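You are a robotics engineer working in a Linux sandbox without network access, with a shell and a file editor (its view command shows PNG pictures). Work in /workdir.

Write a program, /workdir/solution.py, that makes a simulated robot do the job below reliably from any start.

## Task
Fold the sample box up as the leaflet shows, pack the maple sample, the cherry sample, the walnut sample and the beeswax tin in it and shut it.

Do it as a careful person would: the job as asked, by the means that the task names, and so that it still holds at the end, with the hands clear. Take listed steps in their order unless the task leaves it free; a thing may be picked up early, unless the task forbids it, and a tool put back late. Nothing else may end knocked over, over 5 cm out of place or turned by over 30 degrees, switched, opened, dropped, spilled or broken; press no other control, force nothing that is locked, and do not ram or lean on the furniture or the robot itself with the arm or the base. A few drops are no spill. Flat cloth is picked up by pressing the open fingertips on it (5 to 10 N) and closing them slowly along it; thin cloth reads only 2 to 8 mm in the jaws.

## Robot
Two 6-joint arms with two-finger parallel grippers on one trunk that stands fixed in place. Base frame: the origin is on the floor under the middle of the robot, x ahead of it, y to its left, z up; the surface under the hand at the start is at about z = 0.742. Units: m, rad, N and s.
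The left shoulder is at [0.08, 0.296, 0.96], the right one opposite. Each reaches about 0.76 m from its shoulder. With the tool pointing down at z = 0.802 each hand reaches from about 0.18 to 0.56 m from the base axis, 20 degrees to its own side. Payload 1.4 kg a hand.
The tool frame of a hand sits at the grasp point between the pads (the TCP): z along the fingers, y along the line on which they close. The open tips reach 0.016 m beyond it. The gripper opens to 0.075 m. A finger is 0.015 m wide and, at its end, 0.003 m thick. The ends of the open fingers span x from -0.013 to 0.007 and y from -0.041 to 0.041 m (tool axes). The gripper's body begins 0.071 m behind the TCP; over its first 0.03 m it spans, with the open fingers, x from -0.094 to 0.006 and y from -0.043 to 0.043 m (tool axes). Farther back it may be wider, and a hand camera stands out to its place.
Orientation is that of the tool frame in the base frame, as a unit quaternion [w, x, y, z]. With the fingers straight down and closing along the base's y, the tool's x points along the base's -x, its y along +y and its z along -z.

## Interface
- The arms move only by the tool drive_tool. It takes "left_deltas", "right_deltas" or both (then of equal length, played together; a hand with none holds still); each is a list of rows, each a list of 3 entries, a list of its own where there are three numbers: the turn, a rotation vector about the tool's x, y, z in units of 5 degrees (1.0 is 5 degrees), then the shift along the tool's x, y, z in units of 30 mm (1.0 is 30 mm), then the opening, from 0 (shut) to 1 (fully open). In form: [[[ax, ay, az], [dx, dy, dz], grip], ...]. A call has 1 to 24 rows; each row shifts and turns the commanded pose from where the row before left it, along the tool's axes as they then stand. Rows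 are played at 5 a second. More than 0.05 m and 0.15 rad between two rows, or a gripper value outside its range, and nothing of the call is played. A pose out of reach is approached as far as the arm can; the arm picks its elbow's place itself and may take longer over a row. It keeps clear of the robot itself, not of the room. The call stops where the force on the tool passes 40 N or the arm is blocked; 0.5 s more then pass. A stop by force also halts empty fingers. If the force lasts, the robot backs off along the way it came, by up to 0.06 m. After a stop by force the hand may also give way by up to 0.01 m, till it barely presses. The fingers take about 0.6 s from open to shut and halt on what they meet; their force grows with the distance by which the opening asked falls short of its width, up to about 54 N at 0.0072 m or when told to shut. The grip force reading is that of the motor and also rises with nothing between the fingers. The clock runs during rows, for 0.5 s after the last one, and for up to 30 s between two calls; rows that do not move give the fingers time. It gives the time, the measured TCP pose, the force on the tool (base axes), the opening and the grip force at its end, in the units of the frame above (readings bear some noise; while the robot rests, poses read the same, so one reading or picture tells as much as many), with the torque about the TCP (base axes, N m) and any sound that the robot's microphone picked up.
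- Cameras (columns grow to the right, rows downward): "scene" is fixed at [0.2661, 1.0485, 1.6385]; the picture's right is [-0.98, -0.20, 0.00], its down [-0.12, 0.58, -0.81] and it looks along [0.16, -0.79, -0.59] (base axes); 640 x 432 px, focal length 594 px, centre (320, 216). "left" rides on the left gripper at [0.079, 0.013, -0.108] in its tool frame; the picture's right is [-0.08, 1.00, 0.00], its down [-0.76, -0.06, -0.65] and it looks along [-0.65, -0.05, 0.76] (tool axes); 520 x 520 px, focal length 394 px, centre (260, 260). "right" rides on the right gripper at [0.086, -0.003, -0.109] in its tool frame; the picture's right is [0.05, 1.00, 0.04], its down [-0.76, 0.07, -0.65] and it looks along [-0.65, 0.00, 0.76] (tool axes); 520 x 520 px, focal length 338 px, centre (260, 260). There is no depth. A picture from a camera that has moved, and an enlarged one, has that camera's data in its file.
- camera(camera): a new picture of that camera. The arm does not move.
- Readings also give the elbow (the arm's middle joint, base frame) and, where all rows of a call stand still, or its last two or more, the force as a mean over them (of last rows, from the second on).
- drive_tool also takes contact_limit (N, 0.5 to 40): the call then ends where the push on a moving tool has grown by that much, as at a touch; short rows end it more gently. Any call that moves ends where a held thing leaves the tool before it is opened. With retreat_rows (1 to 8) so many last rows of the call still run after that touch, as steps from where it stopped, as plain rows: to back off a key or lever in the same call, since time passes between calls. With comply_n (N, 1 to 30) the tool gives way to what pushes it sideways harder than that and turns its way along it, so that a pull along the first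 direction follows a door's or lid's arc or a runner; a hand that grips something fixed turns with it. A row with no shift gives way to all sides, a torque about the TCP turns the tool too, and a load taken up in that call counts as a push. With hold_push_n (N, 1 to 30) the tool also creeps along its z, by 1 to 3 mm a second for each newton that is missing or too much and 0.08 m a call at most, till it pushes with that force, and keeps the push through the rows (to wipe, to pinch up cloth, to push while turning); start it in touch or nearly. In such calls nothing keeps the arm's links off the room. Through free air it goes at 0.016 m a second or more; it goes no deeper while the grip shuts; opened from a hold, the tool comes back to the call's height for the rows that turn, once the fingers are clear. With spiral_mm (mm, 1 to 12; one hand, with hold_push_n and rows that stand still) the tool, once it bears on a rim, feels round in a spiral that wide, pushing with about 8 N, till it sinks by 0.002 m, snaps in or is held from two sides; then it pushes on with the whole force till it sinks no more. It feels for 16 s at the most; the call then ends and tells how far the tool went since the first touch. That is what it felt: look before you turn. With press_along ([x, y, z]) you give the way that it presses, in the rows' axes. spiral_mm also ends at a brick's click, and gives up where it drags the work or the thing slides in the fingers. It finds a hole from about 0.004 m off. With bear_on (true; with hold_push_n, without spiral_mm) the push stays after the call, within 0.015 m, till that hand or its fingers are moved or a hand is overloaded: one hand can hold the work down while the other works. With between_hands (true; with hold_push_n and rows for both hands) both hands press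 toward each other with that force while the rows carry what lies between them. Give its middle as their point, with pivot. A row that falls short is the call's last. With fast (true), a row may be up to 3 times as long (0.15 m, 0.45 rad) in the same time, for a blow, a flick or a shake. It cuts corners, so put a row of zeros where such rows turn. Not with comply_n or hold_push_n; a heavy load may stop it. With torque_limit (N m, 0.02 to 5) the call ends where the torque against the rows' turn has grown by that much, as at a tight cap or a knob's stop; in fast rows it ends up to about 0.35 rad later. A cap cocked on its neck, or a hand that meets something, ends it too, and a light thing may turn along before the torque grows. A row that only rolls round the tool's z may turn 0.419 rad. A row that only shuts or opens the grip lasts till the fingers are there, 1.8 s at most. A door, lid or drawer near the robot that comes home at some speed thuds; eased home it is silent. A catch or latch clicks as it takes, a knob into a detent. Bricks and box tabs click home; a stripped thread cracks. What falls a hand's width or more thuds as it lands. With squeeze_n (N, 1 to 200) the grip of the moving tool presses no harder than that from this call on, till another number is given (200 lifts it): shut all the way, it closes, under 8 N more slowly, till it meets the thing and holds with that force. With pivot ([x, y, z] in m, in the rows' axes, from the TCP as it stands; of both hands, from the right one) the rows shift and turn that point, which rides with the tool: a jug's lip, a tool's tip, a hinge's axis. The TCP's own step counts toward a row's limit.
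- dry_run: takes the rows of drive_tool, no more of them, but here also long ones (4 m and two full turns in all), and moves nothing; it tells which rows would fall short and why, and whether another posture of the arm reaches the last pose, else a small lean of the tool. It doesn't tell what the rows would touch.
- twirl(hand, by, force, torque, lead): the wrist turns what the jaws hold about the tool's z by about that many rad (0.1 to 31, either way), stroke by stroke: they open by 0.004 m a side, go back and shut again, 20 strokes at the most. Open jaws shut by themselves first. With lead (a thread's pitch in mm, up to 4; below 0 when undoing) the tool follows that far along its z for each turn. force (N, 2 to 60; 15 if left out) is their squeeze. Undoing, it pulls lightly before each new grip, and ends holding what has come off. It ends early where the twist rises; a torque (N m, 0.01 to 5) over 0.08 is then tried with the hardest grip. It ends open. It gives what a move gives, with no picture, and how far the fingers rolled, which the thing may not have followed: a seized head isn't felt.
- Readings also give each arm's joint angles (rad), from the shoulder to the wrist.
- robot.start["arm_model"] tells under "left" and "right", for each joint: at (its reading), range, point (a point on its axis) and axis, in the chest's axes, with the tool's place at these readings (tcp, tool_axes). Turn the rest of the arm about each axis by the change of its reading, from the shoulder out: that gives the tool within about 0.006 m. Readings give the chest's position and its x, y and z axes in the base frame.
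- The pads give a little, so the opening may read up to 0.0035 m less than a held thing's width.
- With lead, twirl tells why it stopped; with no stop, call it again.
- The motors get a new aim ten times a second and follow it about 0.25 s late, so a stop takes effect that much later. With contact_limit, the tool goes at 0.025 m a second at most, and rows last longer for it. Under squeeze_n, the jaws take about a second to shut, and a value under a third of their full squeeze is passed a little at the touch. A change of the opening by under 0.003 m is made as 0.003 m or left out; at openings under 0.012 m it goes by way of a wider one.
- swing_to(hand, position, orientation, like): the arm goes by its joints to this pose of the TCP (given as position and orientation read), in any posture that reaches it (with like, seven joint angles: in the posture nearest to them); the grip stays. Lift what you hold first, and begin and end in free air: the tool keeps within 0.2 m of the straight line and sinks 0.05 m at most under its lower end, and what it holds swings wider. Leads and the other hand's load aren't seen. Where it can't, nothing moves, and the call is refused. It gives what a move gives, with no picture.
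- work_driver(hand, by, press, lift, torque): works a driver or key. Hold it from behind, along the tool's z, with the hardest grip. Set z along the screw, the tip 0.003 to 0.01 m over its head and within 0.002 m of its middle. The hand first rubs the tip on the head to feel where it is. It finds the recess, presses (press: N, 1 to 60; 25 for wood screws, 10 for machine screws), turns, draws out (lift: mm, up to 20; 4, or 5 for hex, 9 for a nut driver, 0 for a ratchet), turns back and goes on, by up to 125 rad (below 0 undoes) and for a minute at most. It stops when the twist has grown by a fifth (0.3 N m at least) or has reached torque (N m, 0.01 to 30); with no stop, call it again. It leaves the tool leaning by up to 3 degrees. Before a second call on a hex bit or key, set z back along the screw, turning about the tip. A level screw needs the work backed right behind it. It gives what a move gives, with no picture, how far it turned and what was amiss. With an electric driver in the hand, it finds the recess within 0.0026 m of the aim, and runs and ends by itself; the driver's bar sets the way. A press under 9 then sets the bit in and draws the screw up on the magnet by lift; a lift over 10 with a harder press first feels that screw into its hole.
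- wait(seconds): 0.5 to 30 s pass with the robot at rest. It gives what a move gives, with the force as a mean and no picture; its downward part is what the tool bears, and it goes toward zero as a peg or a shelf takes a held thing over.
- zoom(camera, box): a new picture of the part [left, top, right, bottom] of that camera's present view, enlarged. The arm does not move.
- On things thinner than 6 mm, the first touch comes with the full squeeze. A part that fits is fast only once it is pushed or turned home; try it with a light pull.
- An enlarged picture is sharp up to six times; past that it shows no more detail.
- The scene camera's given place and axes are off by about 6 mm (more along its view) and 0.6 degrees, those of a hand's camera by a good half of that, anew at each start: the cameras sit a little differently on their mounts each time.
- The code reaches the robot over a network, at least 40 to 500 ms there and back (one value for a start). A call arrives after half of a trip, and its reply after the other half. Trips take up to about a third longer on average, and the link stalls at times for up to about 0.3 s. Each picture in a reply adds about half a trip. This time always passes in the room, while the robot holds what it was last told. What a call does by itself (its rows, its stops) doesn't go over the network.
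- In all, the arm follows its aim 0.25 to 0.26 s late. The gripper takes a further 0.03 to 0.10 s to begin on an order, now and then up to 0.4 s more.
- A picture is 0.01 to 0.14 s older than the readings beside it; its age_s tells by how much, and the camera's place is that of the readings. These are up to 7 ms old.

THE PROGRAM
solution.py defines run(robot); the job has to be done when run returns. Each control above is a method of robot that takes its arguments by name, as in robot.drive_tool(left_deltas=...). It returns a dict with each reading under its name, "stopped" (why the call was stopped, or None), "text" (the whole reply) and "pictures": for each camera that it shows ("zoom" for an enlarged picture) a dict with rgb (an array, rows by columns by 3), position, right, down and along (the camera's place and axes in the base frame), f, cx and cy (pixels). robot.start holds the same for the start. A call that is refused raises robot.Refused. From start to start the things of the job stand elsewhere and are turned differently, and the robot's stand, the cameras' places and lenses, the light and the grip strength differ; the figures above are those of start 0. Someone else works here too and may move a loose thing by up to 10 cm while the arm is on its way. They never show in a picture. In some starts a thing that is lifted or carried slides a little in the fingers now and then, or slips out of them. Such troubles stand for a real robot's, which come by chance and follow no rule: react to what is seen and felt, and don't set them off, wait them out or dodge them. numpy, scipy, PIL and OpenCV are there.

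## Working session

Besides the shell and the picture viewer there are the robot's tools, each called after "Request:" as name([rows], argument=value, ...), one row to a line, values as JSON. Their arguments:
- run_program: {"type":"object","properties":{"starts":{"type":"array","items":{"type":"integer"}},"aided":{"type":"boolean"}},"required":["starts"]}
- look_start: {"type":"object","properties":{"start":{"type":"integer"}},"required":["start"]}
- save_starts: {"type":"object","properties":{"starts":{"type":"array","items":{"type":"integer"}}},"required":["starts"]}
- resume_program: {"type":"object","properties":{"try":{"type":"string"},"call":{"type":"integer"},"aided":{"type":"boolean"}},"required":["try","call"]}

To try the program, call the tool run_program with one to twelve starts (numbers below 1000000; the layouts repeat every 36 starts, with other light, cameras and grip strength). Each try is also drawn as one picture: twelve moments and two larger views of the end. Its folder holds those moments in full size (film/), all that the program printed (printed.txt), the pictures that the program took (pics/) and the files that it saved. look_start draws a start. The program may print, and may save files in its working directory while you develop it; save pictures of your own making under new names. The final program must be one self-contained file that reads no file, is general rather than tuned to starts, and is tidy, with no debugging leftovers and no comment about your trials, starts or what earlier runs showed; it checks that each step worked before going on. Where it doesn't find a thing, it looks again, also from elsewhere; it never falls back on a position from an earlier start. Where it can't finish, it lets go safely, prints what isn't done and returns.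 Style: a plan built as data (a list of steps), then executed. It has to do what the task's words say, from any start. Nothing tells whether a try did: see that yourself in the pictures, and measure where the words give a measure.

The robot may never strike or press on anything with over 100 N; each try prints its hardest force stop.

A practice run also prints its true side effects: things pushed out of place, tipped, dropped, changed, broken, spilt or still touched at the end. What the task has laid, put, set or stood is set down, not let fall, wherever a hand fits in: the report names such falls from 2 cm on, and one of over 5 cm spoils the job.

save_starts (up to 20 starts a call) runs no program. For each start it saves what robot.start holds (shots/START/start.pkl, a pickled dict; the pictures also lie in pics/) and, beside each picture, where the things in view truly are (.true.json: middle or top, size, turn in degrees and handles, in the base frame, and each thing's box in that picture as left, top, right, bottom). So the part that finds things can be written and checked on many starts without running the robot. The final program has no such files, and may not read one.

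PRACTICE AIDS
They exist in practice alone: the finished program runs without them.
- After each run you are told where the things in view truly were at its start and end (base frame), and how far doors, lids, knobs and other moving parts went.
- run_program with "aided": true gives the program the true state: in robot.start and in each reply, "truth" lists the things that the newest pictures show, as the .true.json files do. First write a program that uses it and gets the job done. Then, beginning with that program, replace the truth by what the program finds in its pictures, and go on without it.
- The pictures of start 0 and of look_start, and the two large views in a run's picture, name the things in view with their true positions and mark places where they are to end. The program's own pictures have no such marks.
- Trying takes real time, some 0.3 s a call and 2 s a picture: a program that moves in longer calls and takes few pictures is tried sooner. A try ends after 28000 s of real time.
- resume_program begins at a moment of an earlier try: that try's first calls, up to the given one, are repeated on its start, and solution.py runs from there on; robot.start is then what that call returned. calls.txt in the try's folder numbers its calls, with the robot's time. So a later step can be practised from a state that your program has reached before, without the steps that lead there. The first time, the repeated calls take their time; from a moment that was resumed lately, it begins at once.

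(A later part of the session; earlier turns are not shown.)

```bash
cd /workdir && cat src/job.py
```

```text
# ---------------------------------------------------------------- moving and looking

TIP = vec(-0.001, 0, 0.0165)
USUAL_POSTURE = vec(0.5, 0.5, 1.4, 1, 1.57, 0)
PARKED = vec(-0.3, -0.7, 2.2, 1.2, 1.57, 0)
OVERVIEW = [vec(1.2, -0.4, 1.8, 1.3, 2.1, -1.8), vec(0.8, -0.4, 1.4, 1.3, 1.4, -1.7), vec(0.4, 0.1, 1.0, 1.3, 1.9, -1.9),
            vec(0.3, -0.1, 1.4, 1.4, 2.2, -1.9), vec(-0.2, -0.5, 1.9, 1.3, 2.2, -1.7)]


def tip_at(R, point, tip=TIP):
    return pose(R, point - R @ tip)


def raised(T, height):
    return pose(None, height * EZ) @ T


class Bench:
    """What is known of the workplace, and how the arms get about in it."""

    def __init__(self, robot):
        self.rig = Rig(robot)
        self.table = 0.742
        self.tabletop = Block(np.eye(4), (0.6, -0.5, 0), (1, 0.4, 1.1))
        self.carton = None
        self.items, self.packed, self.carried = {}, {}, None
        self.clasping = set()

    def low_things(self, but=()):
        """The table and what lies on it, but for some panels or items."""
        return ([floor(self.table)] + (self.carton.blocks(but=but) if self.carton else [])
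                + [item.block() for name, item in self.items.items() if name not in (*but, *self.packed, self.carried)])

    def travel(self, hand, q, extra=()):
        arm = self.rig.arms[hand]
        obstacles = TRUNK + [self.tabletop] + self.low_things() + [Balls(self.rig.balls(other_hand(hand)))] + list(extra)
        way = find_way(arm, q, self.rig.gap(hand), obstacles)
        if way is None:
            raise Failure(f"the {hand} arm finds no free way")
        self.rig.swing({hand: way})

    def park(self, hand):
        if np.abs(self.rig.arms[hand].aim - PARKED).max() > 0.05:
            self.travel(hand, PARKED)

    def postures(self, hand, poses):
        """Motor angles for a series of poses; None if one is out of reach."""
        arm, found = self.rig.arms[hand], [USUAL_POSTURE]
        for T in poses:
            if np.linalg.norm(apply(T, (-0.044, 0, -0.166)) - arm.chain.points[0] - 0.04 * EZ) > 0.62:
                return None
            q, miss = arm.solve(T, found[-1])
            if miss > 5e-4:
                return None
            found.append(q)
        return found[1:]

    def choose(self, hand, options, gap=0.0, but=(), avoid=(), fingers=6, still=99, press=0):
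        """Of options (cost, poses, anything), the cheapest that leaves room: (motor angles, poses, anything)."""
        arm, best = self.rig.arms[hand], (np.inf, None)
        high, low = TRUNK + [self.tabletop], self.low_things(but)
        for cost, poses, payload in sorted(options, key=lambda option: option[0]):
            if cost >= best[0]:
                break
            postures, room = self.postures(hand, poses), 1.0
            for k, q in enumerate(postures or ()):
                balls = arm_balls(arm, q, gap)
                room = min(room, np.min((q - arm.chain.low) / SAFE_FROM_LOW), np.min((arm.chain.high - q) / SAFE_FROM_HIGH),
                           *((thing.clearance(balls) - 0.008) / 0.025 for thing in high),
                           *((thing.clearance(balls) - 0.012) / 0.04 for thing in avoid),
                           *(thing.clearance(balls[fingers:]) / 0.012 for thing in (low if k < still else low[:1])))
            if postures and room > 0 and press:
                balls = arm_balls(arm, arm.beyond(postures[1], Goal(poses[1], -press * EZ, TIP).load), gap)
                room = min(room, *((thing.clearance(balls) - 0.008) / 0.025 for thing in [*TRUNK, *avoid]))
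            if postures and room > 0:
                cost += 40 * (1 - room) + 70 * max(0, 1.1 - min(q[2] for q in postures))
                best = min(best, (cost, (postures, poses, payload), room), key=lambda option: option[0])
        if best[1] is None:
            raise Failure(f"the {hand} hand has no room")
        print('   choose', hand, 'cost %.0f room %.2f' % (best[0], best[2]), 'z', best[1][1][0][:3,2]*100, 'q', np.degrees(best[1][0][0]).round(), 'min q3 %.0f' % np.degrees(min(q[2] for q in best[1][0]))) #D
        return best[1]

    def leanings(self, hand, point, most=50):
        """(Cost, orientation) of a hand that points down at a place."""
        home = unit((self.rig.arms[hand].chain.points[0] - point) * (1, 1, 0))
        for lean in range(0, most + 1, 10):
            for aside in (0, -30, 30, -60, 60, -90, 90) if lean else (0,):
                tilt = turn(np.cross(EZ, turn(EZ, aside) @ home), lean)
                for roll in (0, -45, 45, -90, 90):
                    yield lean / 2 + abs(aside) / 30 + abs(roll) / 30, tilt @ tool_axes(-EZ, turn(EZ, roll) @ home)

    def swept(self, hand, postures, gap):
        return Balls(np.vstack([arm_balls(self.rig.arms[hand], q, gap) for q in postures]))

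    def hold(self, hand, spots, avoid, force=25):
        """Presses the box to the table with the shut fingers at one of the spots, clear of what is to be avoided."""
        self.let_go(hand)
        options = [(cost + 2 * k, [raised(tip_at(R, spot), height) for height in (0.03, 0, 0.07)], None)
                   for k, spot in enumerate(spots) for cost, R in self.leanings(hand, spot)]
        postures, (above, T, _), _ = self.choose(hand, options, avoid=avoid, press=force)
        self.set_gap(hand, 0)
        if self.swept(hand, postures, 0).clearance(self.rig.balls(other_hand(hand))) < 0.03:
            self.park(other_hand(hand))
        self.travel(hand, postures[0])
        self.rig.move({hand: [Goal(raised(T, -0.001)), Goal(T, -force * EZ, TIP)]}, speed=0.06)

    def clasp(self, hand, wall, spots, avoid, force=8):
        """Takes a wall between the jaws at one of the spots and holds the box down by it."""
        self.let_go(hand)
        along = self.carton.place[:3, :3] @ self.carton.panels[wall].axis
        options = []
        for (k, spot), side, lean in itertools.product(enumerate(spots), (1, -1), range(-40, 41, 10)):
            T = tip_at(turn(np.cross(EZ, along), lean) @ tool_axes(-EZ, side * along), self.carton.at(*spot, 28))
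            options.append((abs(lean) / 2 + 2 * k, [raised(T, 0.055), T], None))
        postures, (_, T), _ = self.choose(hand, options, 0.03, but=self.carton.carried_by(wall), avoid=avoid, press=force)
        self.set_gap(hand, 0.034)
        if self.swept(hand, postures, 0.03).clearance(self.rig.balls(other_hand(hand))) < 0.03:
            self.park(other_hand(hand))
        self.travel(hand, postures[0])
        self.rig.move({hand: [Goal(T), Goal(T, opening=0), Goal(T, rows=5), Goal(T, -force * EZ, TIP)]}, speed=0.06, squeeze_n=25)
        self.clasping.add(hand)

    def let_go(self, hand, height=0.06):
        """Lifts a hand that presses on the box or clasps it."""
        if hand in self.clasping:
            T = self.rig.tool(hand)
            self.rig.move({hand: [Goal(T, opening=0.034), Goal(T, rows=4), Goal(raised(T, height))]}, squeeze_n=200)
            self.clasping.remove(hand)
        elif self.rig.arms[hand].load.any():
            T = self.rig.aim(hand)
            self.rig.move({hand: [Goal(T), Goal(raised(T, 0.01), rows=2), Goal(raised(T, height))]})

    def settle(self, hand, goal, within=0.0012):
        """Brings a hand that has come to rest near a goal closer to it."""
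        for _ in range(3):
            lag = goal.pose[:3, 3] - self.rig.tool(hand)[:3, 3]
            if np.linalg.norm(lag) < within:
                break
            further = copy.copy(goal)
            further.pose = pose(None, np.clip(0.8 * lag, -0.006, 0.006)) @ self.rig.aim(hand)
            self.rig.move({hand: further})

    def set_gap(self, hand, gap):
        if abs(self.rig.arms[hand].grip * 0.075 - gap) > 1e-4:
            self.rig.move({hand: Goal(self.rig.aim(hand), opening=gap)}, rest=2, squeeze_n=200)

    def viewpoint(self, hand, point, toward):
        """Takes a hand to where its camera looks down on a point, from about the given side."""
        arm, options = self.rig.arms[hand], []
        sight = arm.mount[:3, :3] @ unit((0, -0.17, 1))
        for aside in range(-150, 181, 30):
            for lean in (-20, 0, 20):
                for sideways in (0, -20, 20):
                    R = tool_axes(-EZ, turn(EZ, aside) @ toward) @ turn(EY, -lean) @ turn(EX, sideways)
                    for distance in (0.33, 0.39):
                        T = tip_at(R, point, arm.mount[:3, 3] + distance * sight)
                        options.append((abs(aside) / 4 + (lean + 20) / 5 + abs(sideways) / 10 + 30 * distance, [T], None))
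        margin = floor(self.table + 0.02)
        postures, _, _ = self.choose(hand, options, self.rig.gap(hand), fingers=0,
                                     avoid=[Balls(self.rig.balls(other_hand(hand))), margin])
        self.travel(hand, postures[0])

    def watch(self, hand, unsure=None, reach=0.015):
        """Finds the box and its creases anew, with one hand's camera and the scene camera."""
        corners = self.carton.corners()
        views = [self.rig.look(hand), self.rig.look_scene(np.vstack([corners, corners + 0.05 * EZ]))]
        before = copy.deepcopy(self.carton), [v.place.copy() for v in views] #D
        tally = self.carton.track(views, unsure or {}, reach)
        report(self, views, before, unsure, reach, tally) #D
        fitting, sought = sum(tally.values())
        if fitting < max(40, 0.45 * sought):
            raise Failure("the box isn't seen where it should be")
        return tally
```

```bash
cd /workdir && cat src/fold.py
```

```text
# ---------------------------------------------------------------- folding

ROLLED = ("front wall", "wall top", "inner wall")
FRONT_WORK, BACK_WORK = 0.07, -0.01
STAND_OFF = pose(None, (0.03, 0, -0.06))


def springback(angle):
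    """By how many degrees a crease opens again after it was bent that far."""
    return min(angle, 0.42 * angle + 6)


class Crease:
    """The crease of a panel that starts flat on the table, at the place where it is worked."""

    DEPTH = 0.014

    def __init__(self, carton, name, spot):
        panel, T = carton.panels[name], carton.place
        self.name, self.width = name, np.ptp(panel.corners @ panel.axis)
        self.length = max(np.max((carton.panels[other].corners - panel.crease) @ panel.out) for other in carton.carried_by(name))
        self.out, self.axis = T[:3, :3] @ panel.out, T[:3, :3] @ panel.axis
        self.origin = apply(T, panel.crease)
        self.origin += self.axis * (self.axis @ (carton.at(*spot, 0) - self.origin))

    def radial(self, angle):
        return cosd(angle) * self.out + sind(angle) * EZ

    def normal(self, angle):
        return self.radial(angle + 90)

    def finger(self, R, gap):
        """The tip of the outer finger's pad in the tool frame; of the inner one for a negative gap."""
        return TIP + np.sign(R[:, 1] @ self.out) * gap / 2 * EY

    def pinched(self, R, roll, gap):
        """The pose with the inner fingertip on the card just behind the crease."""
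        point = self.origin - 0.010 * self.out + (CARD / 2 + 0.005 * abs(R[2, 0])) * EZ
        return tip_at(turn(self.axis, roll) @ R, point, self.finger(R, -gap))

    def pushed(self, angle, moment):
        """Where an upright finger's tip is that holds the panel at an angle, and the force that it needs."""
        corner = self.origin + self.length * self.radial(angle) - CARD / 2 * self.normal(angle)
        if angle > 90:
            return corner - self.DEPTH * self.radial(angle), moment / (self.length - self.DEPTH) * self.normal(angle)
        way = self.normal(max(angle, 80))
        return corner - min(self.DEPTH, self.length * sind(angle)) * EZ, moment / self.length * way / (way @ self.normal(angle))

    def angle_at(self, point):
        """The angle at which the panel is held by an upright finger with its tip at this point."""
        run, rise = (point - self.origin) @ self.out, (point - self.origin)[2]
        if run > CARD / 2:
            return np.degrees(np.arccos(min(1, (run - CARD / 2) / self.length)))
        return np.degrees(np.arctan2(-run, rise) + np.arcsin(CARD / 2 / max(np.hypot(run, rise), CARD))) + 90


class Job(Bench):
    stiffness = 0.026

    def hand(self, role):
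        """The hand at the box's "front" or the one at its "lid"."""
        return HANDS[(role == "lid") == (self.carton.near > 0)]

    def slide_blank(self, target):
        """Drags the flat blank to a place with the fingertips of both hands."""
        carton, rig = self.carton, self.rig
        for _ in range(4):
            middle = pose(None, (0, 0.07, 0))
            miss = difference(carton.place @ middle, target @ middle)
            print('slide miss', miss[:2]*1000, np.degrees(miss[5:])) #D
            if np.linalg.norm(miss[:2]) < 0.015 and abs(miss[5]) < 0.06:
                return
            motions = [blend(carton.place @ middle, target @ middle, share) @ inverse(carton.place @ middle)
                       for share in np.linspace(0, 1.08, 7)]
            ways, avoid = {}, []
            for role, lidward in (("front", -20), ("lid", 200)):
                hand, spot = self.hand(role), carton.at(0, lidward, 1.5)
                track = [apply(motion, spot) for motion in motions]
                options = [(cost, [tip_at(R, p) for p in (spot + 0.03 * EZ, spot, track[3], track[-1], track[-1] + 0.06 * EZ)], R)
                           for cost, R in self.leanings(hand, spot)]
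                postures, poses, R = self.choose(hand, options, avoid=avoid, still=2)
                avoid = [self.swept(hand, postures, 0)]
                self.travel(hand, postures[0])
                pull = 6.5 * (track[-1] - spot) / max(0.008, np.linalg.norm(track[-1] - spot))
                ways[hand] = [Goal(poses[1], -15 * EZ, TIP)] + [Goal(tip_at(R, p), pull - 15 * EZ, TIP) for p in track[1:]]
            rig.move({hand: [Goal(way[0].pose)] + way for hand, way in ways.items()}, speed=0.03)
            for _ in range(3):
                lags = {hand: (apply(way[-1].pose, TIP) - apply(rig.tool(hand), TIP)) * (1, 1, 0) for hand, way in ways.items()}
                print('    lags', [l*1000 for l in lags.values()]) #D
                if np.abs(list(lags.values())).max() < 0.005:
                    break
                rig.move({hand: Goal(pose(None, np.clip(lag, -0.02, 0.02)) @ rig.aim(hand), rig.arms[hand].load[:3], TIP)
                          for hand, lag in lags.items()}, speed=0.03)
            stand = {hand: rig.tool(hand) for hand in HANDS}
            rig.move({hand: [Goal(T, -10 * EZ, TIP), Goal(T), Goal(raised(T, 0.05), rows=3)] for hand, T in stand.items()})
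            self.park(self.hand("lid"))
            self.viewpoint(self.hand("front"), apply(target, (0, 0.04, 0)), carton.way(1, -1, 0))
            carton.place = target.copy()
            self.watch(self.hand("front"), reach=0.045)
        raise Failure("the blank doesn't slide to its place")

    def straddles(self, crease):
        """(Cost, orientation) of a hand whose jaws close across a crease."""
        for side in (1, -1):
            for lean in range(-40, 41, 10):
                yield abs(lean) / 2, turn(crease.out, lean) @ tool_axes(-EZ, side * crease.axis)

    def pry(self, hand, R, crease):
        """Starts a flat panel upward: pinches it between its edge and a fingertip behind the crease, and rolls the hand."""
        rig, wide = self.rig, crease.length + 0.019

        def goal(roll, gap, force=None, **more):
            force = force or np.interp(roll, (15, 35), (24, 16))
            return Goal(crease.pinched(R, roll, gap), -force * EZ - max(0, roll) / 10 * crease.out, crease.finger(R, -gap), **more)

        rig.move({hand: [Goal(raised(goal(-3, wide).pose, height)) for height in (0.02, -0.003)] + [goal(-3, wide, 12)]}, speed=0.05)
        s1(self, hand, crease.finger(R, -wide), 'down') #D
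        try:
            rig.move({hand: [goal(-3, wide, 12, opening=0), goal(-3, wide - 0.008, 12, rows=8)]}, squeeze_n=7.9)
            gap = min(rig.gap(hand), crease.length + 0.012)
            if gap > crease.length - 0.002:
                way = [goal(-3, gap, 12, opening=gap - 0.003), goal(-3, gap - 0.002)]
                way += [goal(roll, gap - 0.003, rows=3) for roll in (3, 8, 13, 18)] + [goal(20, gap - 0.005, opening=gap - 0.0062)]
                rig.move({hand: way + [goal(roll, gap - 0.006, rows=2) for roll in (25, 30, 35)]}, squeeze_n=200)
                print('     pry', gap, mm(self, apply(rig.tool(hand), crease.finger(R, -rig.gap(hand)))), rig.gap(hand), rig.reply[hand+'_gripper_force'], [true_angle(self, n) for n in self.carton.carried_by(crease.name)]) #D
            rig.move({hand: Goal(rig.aim(hand), -5 * EZ, crease.finger(R, -wide), opening=wide)}, squeeze_n=200)
        except Halt:
            print('     pry slipped') #D
            self.set_gap(hand, wide)
        rig.move({hand: [Goal(raised(rig.aim(hand), 0.003)), Goal(raised(crease.pinched(R, 0, wide), 0.065), rows=3)]}, rest=1)

    def sweep(self, hand, R, crease, peak):
        """Pushes a raised panel over to an angle with the pad of one finger, and eases it back."""
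        rig, start = self.rig, self.carton.angles[crease.name]
        wide, lift = max(0.035, crease.length * cosd(start) + 0.019), 0.005 * abs(R[2, 0]) * EZ

        def goal(angle, share=1.0, extra=0.0):
            gap = np.interp(angle, (start, max(80, start + 1)), (wide, 0.035))
            point, force = crease.pushed(angle, self.stiffness * crease.width * springback(max(angle, 90)))
            tip = crease.finger(R, gap)
            return Goal(tip_at(R, point + lift, tip), share * force + extra * unit(force), tip, gap)

        first = goal(start, 0)
        beside = pose(None, 0.007 * crease.out) @ first.pose
        rig.move({hand: [Goal(raised(beside, 0.03), opening=first.opening), Goal(beside), first]}, speed=0.06)
        angle, extra = start, 0.0
        if start < 60:
            rig.move({hand: [goal(angle) for angle in np.linspace(start, 60, 7)]}, speed=0.02)
            angle = 60
            s1(self, hand, crease.finger(R, rig.gap(hand)), '60') #D
        for _ in range(14):
            aim = min(angle + 10, peak)
            rig.move({hand: goal(aim, min(1, (aim - start) / springback(aim)), extra)}, speed=0.02)
            tip = apply(rig.tool(hand), crease.finger(R, rig.gap(hand))) - lift
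            angle = crease.angle_at(tip)
            if 0: print('     %.0f is %.0f r %.0f' % (aim, angle, 1000 * np.linalg.norm(np.cross(tip - crease.origin, crease.axis))), 'ff', dirn(self, rig.arms[hand].load[:3]), 'push', dirn(self, rig.push(hand, crease.finger(R, 0.035))), true_angle(self, crease.name)) #D
            if angle > min(peak - 1.5, aim + 18, 165):
                break
            extra = np.clip(extra + np.interp(angle, (100, 140), (0.1, 0.3)) * (aim - angle), -2, 12)
        if peak > 165:
            angle = peak
            rig.move({hand: goal(peak, 1, 12)}, speed=0.02, rest=3); s1(self, hand, crease.finger(R, 0.035))
        peek(self, hand, 'peak') #D
        rest = angle - springback(angle)
        back = [goal(step, max(0, 0.7 * (step - rest) / (angle - rest))) for step in np.linspace(angle, rest - 12, 8)]
        rig.move({hand: back + [Goal(raised(back[-1].pose, 0.045))]}, speed=0.05)
        self.carton.angles[crease.name] = rest

    def fold(self, role, name, spot, holds, peak, least):
        hand, crease = self.hand(role), Crease(self.carton, name, spot)
        wide = crease.length + 0.019
        options = [(cost, [raised(crease.pinched(R, 0, wide), 0.065), crease.pinched(R, -3, wide), crease.pinched(R, 35, wide)]
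                    + [tip_at(R, crease.pushed(angle, 0)[0], crease.finger(R, 0.035)) for angle in (80, peak)], R)
                   for cost, R in self.straddles(crease)]
        self.let_go(hand)
        postures, _, R = self.choose(hand, options, wide, but=self.carton.carried_by(name))
        self.hold(other_hand(hand), [self.carton.at(*(*spot, 1.5)[:3]) for spot in holds], [self.swept(hand, postures, wide)])
        self.travel(hand, postures[0])
        self.watch(hand, reach=0.006)
        for _ in range(6):
            crease = Crease(self.carton, name, spot)
            if self.carton.angles[name] < 8:
                self.set_gap(hand, wide)
                self.pry(hand, R, crease)
                self.watch(hand, {name: (0, 40)}, reach=0.006)
            else:
                self.sweep(hand, R, crease, peak)
                self.rig.move({hand: Goal(raised(crease.pinched(R, 0, wide), 0.085))}, rest=1)
                self.watch(hand, {name: (10, 120), **{ear: (-55, 5) for ear in self.carton.carried_by(name)[1:]}})
            if self.carton.angles[name] >= least:
                return

    def on_ear(self, name, angle, facing, lean):
        """The pose of a hand that has an ear between its jaws."""
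        ear = self.carton.panels[name]
        up = self.carton.panels[ear.parent].out
        R = turn(ear.axis, max(0, -angle)) @ tool_axes(-up, facing * ear.out) @ turn(EY, lean)
        return (self.carton.frames({name: angle, ear.parent: 92})[name]
                @ tip_at(R, ear.crease + (0.041 + 0.003 * facing) * ear.out + 0.045 * up, vec(-0.007, 0, -0.002)))

    def tuck(self, role, name, holds, peak=160, least=75):
        """Twists an ear inward between the jaws, so far that it stays at about a right angle."""
        hand, rig, carton = self.hand(role), self.rig, self.carton
        side, start, options = carton.panels[name].parent, carton.angles[name], []
        for facing, first, last in itertools.product((1, -1), range(-30, 31, 15), range(-30, 31, 15)):
            def grasp(angle, facing=facing, leans=(first, last)):
                return self.on_ear(name, angle, facing, np.interp(angle, (0, 150), leans))
            poses = [raised(grasp(start), 0.05)] + [grasp(angle) for angle in np.linspace(start, peak + 3, 5)] + [raised(grasp(85), 0.05)]
            options.append(((abs(first) + abs(last) + abs(first - last)) / 6, poses, grasp))
        self.let_go(hand)
        if isinstance(holds[0], str):
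            self.clasp(other_hand(hand), holds[0], holds[1:], [Balls(np.array([[*carton.at(0, 60, 150), 0.08]]))])
            postures, _, grasp = self.choose(hand, options, 0.026, but=[name, side], avoid=[Balls(rig.balls(other_hand(hand)))])
        else:
            postures, _, grasp = self.choose(hand, options, 0.026, but=[name, side])
            self.hold(other_hand(hand), [carton.at(*spot, 1.5) for spot in holds], [self.swept(hand, postures, 0.026)])
        self.set_gap(hand, 0.04)
        self.travel(hand, postures[0])
        self.watch(hand, reach=0.006)
        for _ in range(3):
            first, start, rest = grasp(carton.angles[name]), max(carton.angles[name], 0), peak - 4 - springback(peak)
            rig.move({hand: [Goal(raised(first, 0.04)), Goal(first), Goal(grasp(start), opening=0.02), Goal(grasp(start), opening=0.005, rows=3)]}, speed=0.06)
            rig.move({hand: [Goal(grasp(angle)) for angle in np.linspace(start, peak, 12)]}, speed=0.04, rest=1)
            s1(self, hand); print('      ', np.degrees(difference(rig.aim(hand), rig.tool(hand))[3:]), angles(rig.robot)) #D
            rig.move({hand: [Goal(grasp(angle), opening=gap) for angle, gap in np.linspace((peak - 5, 0.013), (rest, 0.03), 6)]
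                      + [Goal(raised(grasp(rest), 0.05))]}, speed=0.06, rest=1)
            carton.angles[name] = rest
            self.watch(hand, {side: (55, 100), name: (0, 130)})
            if carton.angles[name] >= least:
                return
            peak = min(peak + least + 8 - carton.angles[name], 170)

    def rolling(self, R, angles, gap):
        """The goal for the leading finger that holds the front wall, its top and the inner wall at these angles."""
        carton, depth, total = self.carton, 0.019, sum(angles)
        frames, inward = carton.frames(dict(zip(ROLLED, angles))), carton.way(0, 1, 0)
        T = frames["inner wall"]
        contact = apply(T, (0, -0.1873 + depth * np.interp(total, (100, 120), (0, 1)), -CARD / 2))
        tip = contact - np.interp(total, (100, 120), (1, 0)) * (min(depth, contact[2] - self.table) * EZ + 0.27 * depth * inward) - 0.003 * inward
        force = np.interp(angles[0], (15, 60), (3.8, 2.6)) * inward + np.interp(angles[0], (0, 30, 85), (1, 0, -1.5)) * EZ
        point = TIP + np.sign(R[:, 1] @ inward) * gap / 2 * EY
        return Goal(tip_at(R, tip + 0.005 * abs(R[2, 0]) * EZ, point), force, point, gap)

    def roll_front(self):
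        hand, rig, carton = self.hand("front"), self.rig, self.carton
        crease = Crease(carton, "wall top", (0, 0))
        wide = crease.length + 0.019
        options = [(cost, [raised(crease.pinched(R, 0, wide), 0.065), crease.pinched(R, -3, wide), crease.pinched(R, 35, wide)]
                    + [self.rolling(R, angles, 0.045).pose for angles in ((45, 40, 5), (90, 60, 10), (90, 90, 80))], R)
                   for cost, R in self.straddles(crease)]
        self.let_go(hand)
        postures, _, R = self.choose(hand, options, wide, but=ROLLED)
        self.hold(other_hand(hand), [carton.at(0, v, 1.5) for v in (40, 55)], [self.swept(hand, postures, 0.045)])
        self.travel(hand, postures[0])
        self.watch(hand, reach=0.006)
        for _ in range(4):
            self.set_gap(hand, wide)
            self.pry(hand, R, Crease(carton, "wall top", (0, 0)))
            carton.angles["wall top"] = 10
            self.watch(hand, {"inner wall": (-10, 30)}, reach=0.006)
            if carton.angles["inner wall"] > 4:
                break
        self.R = R; checkpoint(self, 'pried') #D
        self.roll(hand, R)

    def roll(self, hand, R):
        """Pushes the front wall up by the inner wall's edge, and goes on over the ears and down."""
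        rig, carton, inward = self.rig, self.carton, self.carton.way(0, 1, 0)

        def finger(gap):
            return TIP + np.sign(R[:, 1] @ inward) * gap / 2 * EY

        def reached():
            return carton.measure(apply(rig.tool(hand), finger(rig.gap(hand))) - 0.005 * abs(R[2, 0]) * EZ)[1:]

        def goal(lidward, up, push, press, gap=0.066):
            point = carton.at(0, lidward, up) + 0.005 * abs(R[2, 0]) * EZ
            return Goal(tip_at(R, point, finger(gap)), push * inward - press * EZ, finger(gap), gap)

        def tell(tag): print('    ', tag, reached(), 'g%.1f' % (rig.gap(hand) * 1000), dirn(self, rig.push(hand, finger(rig.gap(hand)))), angles(rig.robot)) #D
        start = vec(*(carton.angles[name] for name in ROLLED))
        first = pose(None, carton.way(0, -0.007, 0)) @ self.rolling(R, start, 0.012).pose
        rig.move({hand: [Goal(raised(first, 0.03), opening=0.012), Goal(first)]}, speed=0.06)
        top, inner = max(40, start[1] + 12), start[2] + 11
        stages = [(*start, 0.012), (start[0] + 6, start[1] + 12, inner - 5, 0.012), (max(35, start[0] + 10), top, inner, 0.03), (85, top + 10, inner, 0.06)]
        rig.move({hand: [self.rolling(R, values[:3], values[3]) for a, b in zip(stages, stages[1:]) for values in np.linspace(a, b, 5)[1:]]}, speed=0.025)
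        tell('up') #D
        for press in (8, 8, 12, 15):
            for g in (goal(-51, 64, 1.5, 3.5), goal(-48, 54, 1.5, 5), goal(-48, 42, 1.5, press)):
                rig.move({hand: g}, speed=0.025)
                tell('') #D
            if reached()[1] < 46:
                break
            rig.move({hand: goal(-54, 72, 2, 2)}, speed=0.025)
            tell('ease') #D
        rig.move({hand: [goal(-50, 38, 0, 6, 0.04), goal(-57, 30, 0, 5, 0.027), goal(-57, 10, 0, 4, 0.027)]}, speed=0.025)
        tell('down') #D
        rig.clicks = 0
        shut = goal(-73, 14, 2, 0, 0.01)
        shut.opening = 0
        rig.move({hand: shut}, speed=0.025, rest=5, squeeze_n=40)
        rig.move({hand: shut}, rest=3, squeeze_n=200)
        tell('shut') #D
        T = rig.tool(hand)
        tilted = about(apply(T, TIP), turn(np.cross(EZ, inward), 9)) @ T
        rig.move({hand: [Goal(T, -18 * EZ), Goal(tilted, -18 * EZ, rows=5), Goal(T, rows=5), Goal(T, opening=0.035, rows=3),
                         Goal(raised(T, 0.055))]}, speed=0.06)
        self.set_gap(hand, 0)
        top = tip_at(R, carton.at(0, -75, 54))
        rig.move({hand: [Goal(top), Goal(top, -27 * EZ, TIP), Goal(top, -27 * EZ, TIP, rows=2), Goal(top), Goal(raised(top, 0.05))]}, speed=0.06)
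        tell('locked %d' % rig.clicks) #D

    def lidding(self, wall, lid, depth, share=1.0, nearer=0):
        """The goal for the finger that holds back wall and lid at these angles, its tip that far past the lid's edge."""
        carton, front, angle = self.carton, self.carton.way(0, -1, 0), wall + lid
        T = carton.frames({"back wall": wall, "lid": lid})["lid"]
        edge = 0.328 if carton.angles["flap"] < 45 else 0.2855
        R = turn(np.cross(front, EZ), 30) @ tool_axes(-EZ, carton.way(1, 0, 0))
        gap = np.interp(angle, (90, 120), (0.066, 0.045))
        tip = apply(T, (carton.near * nearer, edge, -CARD / 2)) + depth / 1000 * (R[:, 2] if angle < 60 else -T[:3, 1])
        rise = np.interp(angle, (30, 60, 100, 130, 180), (45, 30, -10, -50, -80))
        point = TIP - np.sign(R[:, 1] @ front) * gap / 2 * EY
        return Goal(tip_at(R, tip, point), share * 1.2 * (cosd(rise) * front + sind(rise) * EZ), point, gap)
```

```bash
cd /workdir && cat src/pack.py src/items.py
```

```text
    # ------------------------------------------------------------ handling the things to pack

    def workplace(self, frontward):
        """The pose in which the box is worked on, its base that far toward the hand at its front."""
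        near = self.carton.near
        ahead = next(x for x in np.arange(0.4, 0.6, 0.004) if self.tabletop.room(np.array([(x, -0.1, 0), (x, 0.1, 0)])) > 0.09)
        return pose(turn(EZ, 90 + 90 * near), (ahead, near * frontward, self.carton.place[2, 3]))

    def hand_for(self, name):
        return HANDS[int(self.items[name].place[1, 3] < 0)]

    def update_items(self, views):
        """Moves the known things to where these pictures show them; tells which were seen."""
        def unlike(pair):
            known, seen = self.items[pair[0]], pair[1]
            return min(known.distance(seen), 0.05) / 0.25 + np.linalg.norm(np.log(known.colour / seen.colour))

        matched = {}
        for name, item in sorted(itertools.product(self.items, self.items_in(views)), key=unlike):
            if (name not in matched and name not in self.packed and item not in matched.values()
                    and item.is_round == self.items[name].is_round and unlike((name, item)) < 0.7):
                print('    seen', name, (item.place[:2, 3] - self.items[name].place[:2, 3]) * 1000, '%.2f' % unlike((name, item)), item.size[0] * 1000 // 1) #D
                matched[name], self.items[name].place = item, item.place
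        return list(matched)

    def find_item(self, name):
        """Looks for a thing from above its last place, then all over the table."""
        hand, point = self.hand_for(name), self.items[name].place[:3, 3]
        self.viewpoint(hand, point, self.rig.arms[hand].chain.points[0] - point)
        if name in self.update_items([self.rig.look(hand)]):
            return
        self.park(other_hand(hand))
        for hands, jitter in (([hand], 0), ([other_hand(hand)], 0), (HANDS, 0.25)):
            if name in self.update_items(self.overview(hands, jitter)):
                return
        raise Failure(f"the {name} isn't found")

    def plan_carry(self, hand, name, places):
        """Picks one of the places (cost, pose) and a grasp, as the tool's pose in the thing's frame, that suits it."""
        item, options = self.items[name], []
        neighbours = [other.block() for other in self.items.values() if other is not item]
        for heading, lean in itertools.product(range(0, 360, 30 if item.is_round else 180), range(-50, 31, 10)):
            R = turn(EZ, heading) @ tool_axes(-EZ, EX) @ turn(EY, lean)
            grasp = tip_at(R, (0.005 + 0.005 * abs(R[2, 0])) * EZ)
            taking = [item.place @ grasp @ STAND_OFF, item.place @ grasp, raised(item.place @ grasp, 0.04)]
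            tips = np.column_stack([apply(taking[1], [TIP + side * (item.size[1] / 2 + 0.01) * EY for side in (1, -1)]), [0.003] * 2])
            crowding = max(0, 0.004 - min(block.clearance(tips) for block in neighbours)) * 1e4
            if self.postures(hand, taking):
                options += [(cost + abs(lean) / 2 + crowding, taking + [raised(place @ grasp, 0.07), place @ grasp], (grasp, place))
                            for cost, place in places]
        postures, _, (grasp, place) = self.choose(hand, options, item.size[1], but=[*self.items, *ROLLED, "near back ear", "far back ear"])
        return postures, grasp, place

    def take(self, name, places):
        """Picks a thing up and carries it to above one of the places. Gives the hand, the grasp and that place."""
        item, rig = self.items[name], self.rig
        for _ in range(5):
            hand, expected = self.hand_for(name), item.place
            self.park(other_hand(hand))
            try:
                postures, grasp, place = self.plan_carry(hand, name, places)
            except Failure:
                self.draw_closer(hand, name)
                continue
            self.set_gap(hand, 0.075)
            self.travel(hand, postures[0])
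            if name not in self.update_items([rig.look(hand)]):
                self.find_item(name)
                continue
            item.place = min((item.place @ pose(turn(EZ, angle)) for angle in range(0, 360, 1 if item.is_round else 180)),
                             key=lambda turned: abs(difference(expected, turned)[5]))
            if np.linalg.norm(difference(expected, item.place) * (1, 1, 0, 0, 0, 0.1)) > 0.025:
                continue
            T, wide = item.place @ grasp, min(0.075, item.size[1] + 0.022)
            rig.move({hand: [Goal(raised(T, 0.03), opening=wide), Goal(T)]}, speed=0.08)
            self.settle(hand, Goal(T), 0.002)
            rig.move({hand: Goal(rig.aim(hand), opening=0)}, rest=5, squeeze_n=22)
            grasp = pose(None, EY * -apply(inverse(item.place) @ rig.tool(hand), TIP)) @ inverse(item.place) @ rig.tool(hand)
            rig.move({hand: Goal(raised(T, 0.04))}, speed=0.08)
            print('    took', name, 'gap %.1f' % (rig.gap(hand) * 1000), apply(grasp, TIP) * 1000) #D
            if self.grips(hand, name):
                rig.arms[hand].held = item.balls(inverse(grasp))
                self.carried = name
                self.travel(hand, postures[3])
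                return hand, grasp, place
        raise Failure(f"the {name} can't be picked up")

    def grips(self, hand, name):
        return abs(self.rig.gap(hand) - self.items[name].size[1]) < 0.008

    def put(self, hand, name, grasp, place, spare):
        """Lowers the held thing onto a place, opens the jaws by so much and rises."""
        rig, T = self.rig, place @ grasp
        rig.move({hand: Goal(raised(T, 0.06))}, speed=0.08)
        self.settle(hand, Goal(raised(T, 0.06)))
        lowered = raised(rig.aim(hand), -0.0615)
        if not self.grips(hand, name):
            raise Failure(f"the {name} has slipped out of the fingers")
        rig.move({hand: [Goal(raised(lowered, 0.02)), Goal(lowered, rows=3)]}, speed=0.05)
        s1(self, hand, tag='put') #D
        rig.move({hand: [Goal(lowered, opening=rig.gap(hand) + spare), Goal(lowered, rows=5), Goal(raised(lowered, 0.07))]},
                 speed=0.06, squeeze_n=200)
        self.items[name].place, self.carried, rig.arms[hand].held = place, None, np.zeros((0, 4))

    def draw_closer(self, hand, name):
        """Drags a thing that is too far off for a grasp toward the shoulder, with the fingertips on its top."""
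        item, rig = self.items[name], self.rig
        home = (rig.arms[hand].chain.points[0] - item.place[:3, 3]) * (1, 1, 0)
        spot = apply(item.place, item.size * (0.25 * (item.place[:3, 0] @ unit(home)), 0, 1))
        options = []
        for aside, length in itertools.product(range(-45, 46, 15), (0.06, 0.1, 0.14)):
            pull = turn(EZ, aside) @ unit(home)
            track = np.vstack([item.balls(pose(None, pull * length * share) @ item.place) for share in (0.33, 0.67, 1)])
            room = min(thing.clearance(track - (0, 0, 0.008, 0)) for thing in self.low_things([name])[1:] + [self.tabletop])
            options.append((abs(np.linalg.norm(home - pull * length) - 0.45) + 10 * max(0, 0.012 - room), aside, pull * length))
        pull = min(options)[2]
        options = [(cost, [tip_at(R, point) for point in (spot + 0.03 * EZ, spot, spot + pull, spot + pull + 0.05 * EZ)], None)
                   for cost, R in self.leanings(hand, spot, 60)]
        postures, (_, first, last, above), _ = self.choose(hand, options, but=[name])
        self.set_gap(hand, 0)
        self.travel(hand, postures[0])
        force = 3 * unit(pull) - 7 * EZ
        rig.move({hand: [Goal(first), Goal(first, -7 * EZ, TIP), Goal(first, force, TIP), Goal(last, force, TIP), Goal(last), Goal(above)]}, speed=0.05)
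        print('    dragged', name, pull * 1000) #D
        item.place = pose(None, pull) @ item.place
        self.find_item(name)

    def clear_bench(self):
        """Sets the things to pack down within easy reach and out of the way of the folding."""
        places = [self.workplace(frontward) for frontward in (FRONT_WORK, BACK_WORK)]
        needed = [Block(place, (-0.06, -0.24, -1), (0.06, 0.38, 1)) for place in places]
        places += [blend(self.carton.place, places[0], share) for share in (0.15, 0.4, 0.7)]
        needed += [Block(place, (-u, front, -1), (u, back, 1)) for place in places
                   for u, front, back in ((0.16, -0.16, 0.28), (0.11, -0.21, 0.345))]

        def reach(name, point):
            return np.linalg.norm((point - self.rig.arms[self.hand_for(name)].chain.points[0])[:2])

        def in_the_way(name, place, margin):
            return min(block.clearance(self.items[name].balls(place)) for block in needed) < margin

        set_down = set()
        for _ in range(8):
            names = [name for name, item in self.items.items()
                     if in_the_way(name, item.place, 0) or reach(name, item.place[:3, 3]) > (0.56 if name in set_down else 0.48)]
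            if not names:
                return
            name = min(names, key=lambda name: reach(name, self.items[name].place[:3, 3]))
            item, others, spots = self.items[name], self.low_things([name])[1:], []
            for point in GROUND[42::3, ::2].reshape(-1, 3) + self.table * EZ:
                place = pose(None, point)
                if (0.22 < reach(name, point) < 0.54 and self.tabletop.room(item.corners(place)) > 0.02
                        and not in_the_way(name, place, 0.012) and min(thing.clearance(item.balls(place)) for thing in others) > 0.028):
                    spots.append((100 * (abs(point[1]) + abs(point[0] - 0.33)), place))
            spots = [(cost, place @ pose(turn(EZ, angle))) for cost, place in sorted(spots, key=lambda spot: spot[0])[:100:10]
                     for angle in range(0, 360, 90 if item.is_round else 180)]
            if not spots:
                raise Failure(f"there is no room to set the {name} aside")
            hand, grasp, place = self.take(name, spots)
            self.put(hand, name, grasp, place, 0.018)
            set_down.add(name)
            print('  staged', name, place[:2, 3] * 1000) #D
        raise Failure("the things to pack stay in the way")


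# ---------------------------------------------------------------- the table and the things on it

CELL = 0.004
GROUND = np.stack(np.meshgrid(np.arange(0.08, 1.0, CELL), np.arange(-0.8, 0.8, CELL), 0.0, indexing="ij"), -1)[:, :, 0]
SAMPLES = ("maple sample", "cherry sample", "walnut sample")
TIN = "beeswax tin"


def disc(diameter):
    return cv2.getStructuringElement(cv2.MORPH_ELLIPSE, (int(diameter / CELL) | 1,) * 2)


def cells(points):
    """Row and column in GROUND under these points."""
    return np.clip(np.round((points[..., :2] - GROUND[0, 0, :2]) / CELL), 0, vec(*GROUND.shape[:2]) - 1).astype(np.int32)


def largest_patch(mask, least_width):
    mask = cv2.morphologyEx(mask.astype(np.uint8), cv2.MORPH_OPEN, disc(least_width))
    _, labels = cv2.connectedComponents(mask)
    return labels == 1 + np.argmax(np.bincount(labels.ravel(), minlength=2)[1:])


def cells_within(points):
    """Mask of the cells inside the convex hull of these points."""
    mask = np.zeros(GROUND.shape[:2], np.uint8)
    return cv2.fillConvexPoly(mask, cv2.convexHull(np.ascontiguousarray(cells(points)[:, ::-1])), 1)


class Tabletop:
    """A map of the table: how far each place is from its rim and from the leaflet, which is an obstacle."""

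    def __init__(self, views, level, blank):
        bare, other = np.zeros((2, *GROUND.shape[:2]))
        for view in views:
            pixels = view.pixels(GROUND + level * EZ)
            shown, cold = view.shows(pixels), sample(view.warmth, pixels) < -0.075
            bare, other = bare + (shown & cold), other + (shown & ~cold)
        card = cv2.dilate(cells_within(apply(blank, outline_samples()[0])), disc(0.02)) > 0
        table = largest_patch((bare > other) | card, 0.03) & ~card
        if not table.any():
            raise Failure("the table isn't seen")
        table = cells_within(GROUND[table])
        self.from_rim = cv2.distanceTransform(table, cv2.DIST_L2, 5) * CELL
        leaflet = largest_patch((table > 0) & ~card & (4 * bare < other), 0.05)
        self.from_leaflet = cv2.distanceTransform(np.uint8(~leaflet), cv2.DIST_L2, 5) * CELL - 0.01
        self.top = level + 0.3

    def room(self, points):
        """How far the bare table reaches round all of these points."""
        return np.min(np.minimum(self.from_rim[tuple(cells(points).T)], self.from_leaflet[tuple(cells(points).T)]))

    def clearance(self, balls):
        aside = self.from_leaflet[tuple(cells(balls).T)]
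        return np.min(np.hypot(np.maximum(aside, 0), np.maximum(balls[:, 2] - self.top, 0)) - balls[:, 3])


class Item:
    """A thing to pack: a sample or the round tin, with the pose of the middle of its underside."""

    def __init__(self, is_round, place):
        self.is_round, self.place = is_round, place
        self.usual = vec(0.05, 0.05, 0.019) if is_round else vec(0.1, 0.04, 0.018)
        self.size = self.usual
        self.quality, self.colour = 0.0, np.ones(3)

    def block(self):
        return Block(self.place, self.size * (-0.5, -0.5, 0), self.size * (0.5, 0.5, 1))

    def balls(self, place=None):
        """Balls that about cover it."""
        spots = [(0, 0)] if self.is_round else [(x, y) for x in (-0.4, -0.13, 0.13, 0.4) for y in (-0.25, 0.25)]
        spots += [(0.28 * cosd(angle), 0.28 * sind(angle)) for angle in range(0, 360, 60) if self.is_round]
        points = apply(self.place if place is None else place, np.array([(x, y, 0.7) for x, y in spots]) * self.size)
        return np.column_stack([points, np.full(len(points), 0.0125)])

    def corners(self, place=None):
        shares = np.array(list(itertools.product((-0.5, 0.5), (-0.5, 0.5), (0, 1))))
        return apply(self.place if place is None else place, shares * self.size)

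    def distance(self, other):
        return np.linalg.norm(self.place[:2, 3] - other.place[:2, 3])

    def rim(self):
        """Marks round the top, as shares of its size, and the way outward at each."""
        if self.is_round:
            out = np.array([(cosd(angle), sind(angle), 0) for angle in range(0, 360, 9)])
            return out / 2 + EZ, out
        marks = [(side * way / 2 + run * np.cross(EZ, way) + EZ, side * way) for way, count in ((EX, 8), (EY, 14))
                 for side in (1, -1) for run in np.linspace(-0.42, 0.42, count)]
        return map(np.array, zip(*marks))

    def fit(self, view):
        """Fits place and size to the edges in a picture, and notes how well that went and the top's colour."""
        marks, out = self.rim()
        eye = apply(inverse(self.place), view.place[:3, 3])
        facing = (np.sum((eye - marks * self.size) * out, axis=1) > 0.15 * eye[2]) & (not self.is_round)
        marks, out = np.vstack([marks, marks[facing] - EZ]), np.vstack([out, out[facing]])

        def placed(step):
            return nudged(self.place, vec(step[0], step[1], 0, 0, 0, step[2] / 0.04)), self.usual * (1 + step[3] / 0.04)

        def contrast(step, widths):
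            place, size = placed(step)
            pixels = view.pixels(apply(place, (marks * size)[:, None] + out[:, None] * np.outer((1, -1), widths).reshape(-1, 1)))
            outer, inner = np.split(sample(view.smooth, pixels), 2, axis=1)
            change = np.linalg.norm((outer - inner) / (outer + inner + 20), axis=2)
            return np.tanh(change / 0.2).mean(axis=1)[view.shows(pixels).all(axis=1)]

        step = np.zeros(4)
        for width in (0.003, 0.0015, 0.0007, 0.0003):
            moves = [vec(*move) * width for move in itertools.product((0, -1, 1), repeat=4) if np.count_nonzero(move) < 3]
            for _ in range(6):
                options = [step + move for move in moves if abs(step[3] + move[3]) < 0.006 and not (self.is_round and move[2])]
                best = int(np.argmax([contrast(option, (0.0008, 0.001 + width, 0.001 + 2 * width)).sum() for option in options]))
                step = options[best]
                if best == 0:
                    break
        self.quality = np.sum(contrast(step, (0.002,)) > 0.3) / len(marks)
        self.place, self.size = placed(step)
        top, around = (np.median(sample(view.smooth, view.pixels(apply(self.place, marks * self.size + out * run))), axis=0)
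                       for run in (-0.007, 0.02))
        self.colour = top / (around + 5)


def spot_items(view, level):
    """The samples and tins that a picture shows lying on the table."""
    pixels = view.pixels(GROUND + (level + 0.012) * EZ)
    shown, warmth = view.shows(pixels), sample(view.warmth, pixels)
    shown &= np.linalg.norm(GROUND[..., :2] - view.place[:2, 3], axis=-1) < 2 * (view.place[2, 3] - level)
    warm, cold = (np.float32(shown * np.clip(share, 0, 1)) for share in ((warmth + 0.07) / 0.07, (-0.03 - warmth) / 0.05))
    offsets = np.stack(np.meshgrid(*[np.arange(-22, 23) * CELL] * 2, indexing="ij"), -1)
    found = []
    for is_round, headings in ((False, range(0, 180, 10)), (True, (0,))):
        scores = []
        for heading in headings:
            beyond = (np.linalg.norm(offsets, axis=-1) - 0.025 if is_round else
                      np.max(np.abs(offsets @ turn(EZ, heading)[:2, :2]) - (0.05, 0.02), axis=-1))
            inside, ring = (cv2.filter2D(values, -1, np.float32(kernel / kernel.sum())) for values, kernel in
                            ((warm, beyond < -0.003), (cold, np.abs(beyond - 0.013) < 0.008)))
            scores.append(np.where(inside > 0.8, 2 * inside + ring - 2, 0))
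        best, heading = np.max(scores, axis=0), np.argmax(scores, axis=0)
        while best.max() > 0.55:
            at = np.unravel_index(best.argmax(), best.shape)
            item = Item(is_round, pose(turn(EZ, headings[heading[at]]), GROUND[at] + level * EZ))
            item.fit(view)
            best[np.linalg.norm(GROUND - GROUND[at], axis=-1) < 0.035] = 0
            yellow = item.colour[1] > 1.5 * item.colour[2]
            if item.quality > 0.7 and (yellow or not is_round) and all(
                    other.block().clearance(item.balls()) > -0.012 for other in found):
                item.quality -= np.linalg.norm(view.place[:3, 3] - item.place[:3, 3]) / view.f * 100
                found.append(item)
    return found
```

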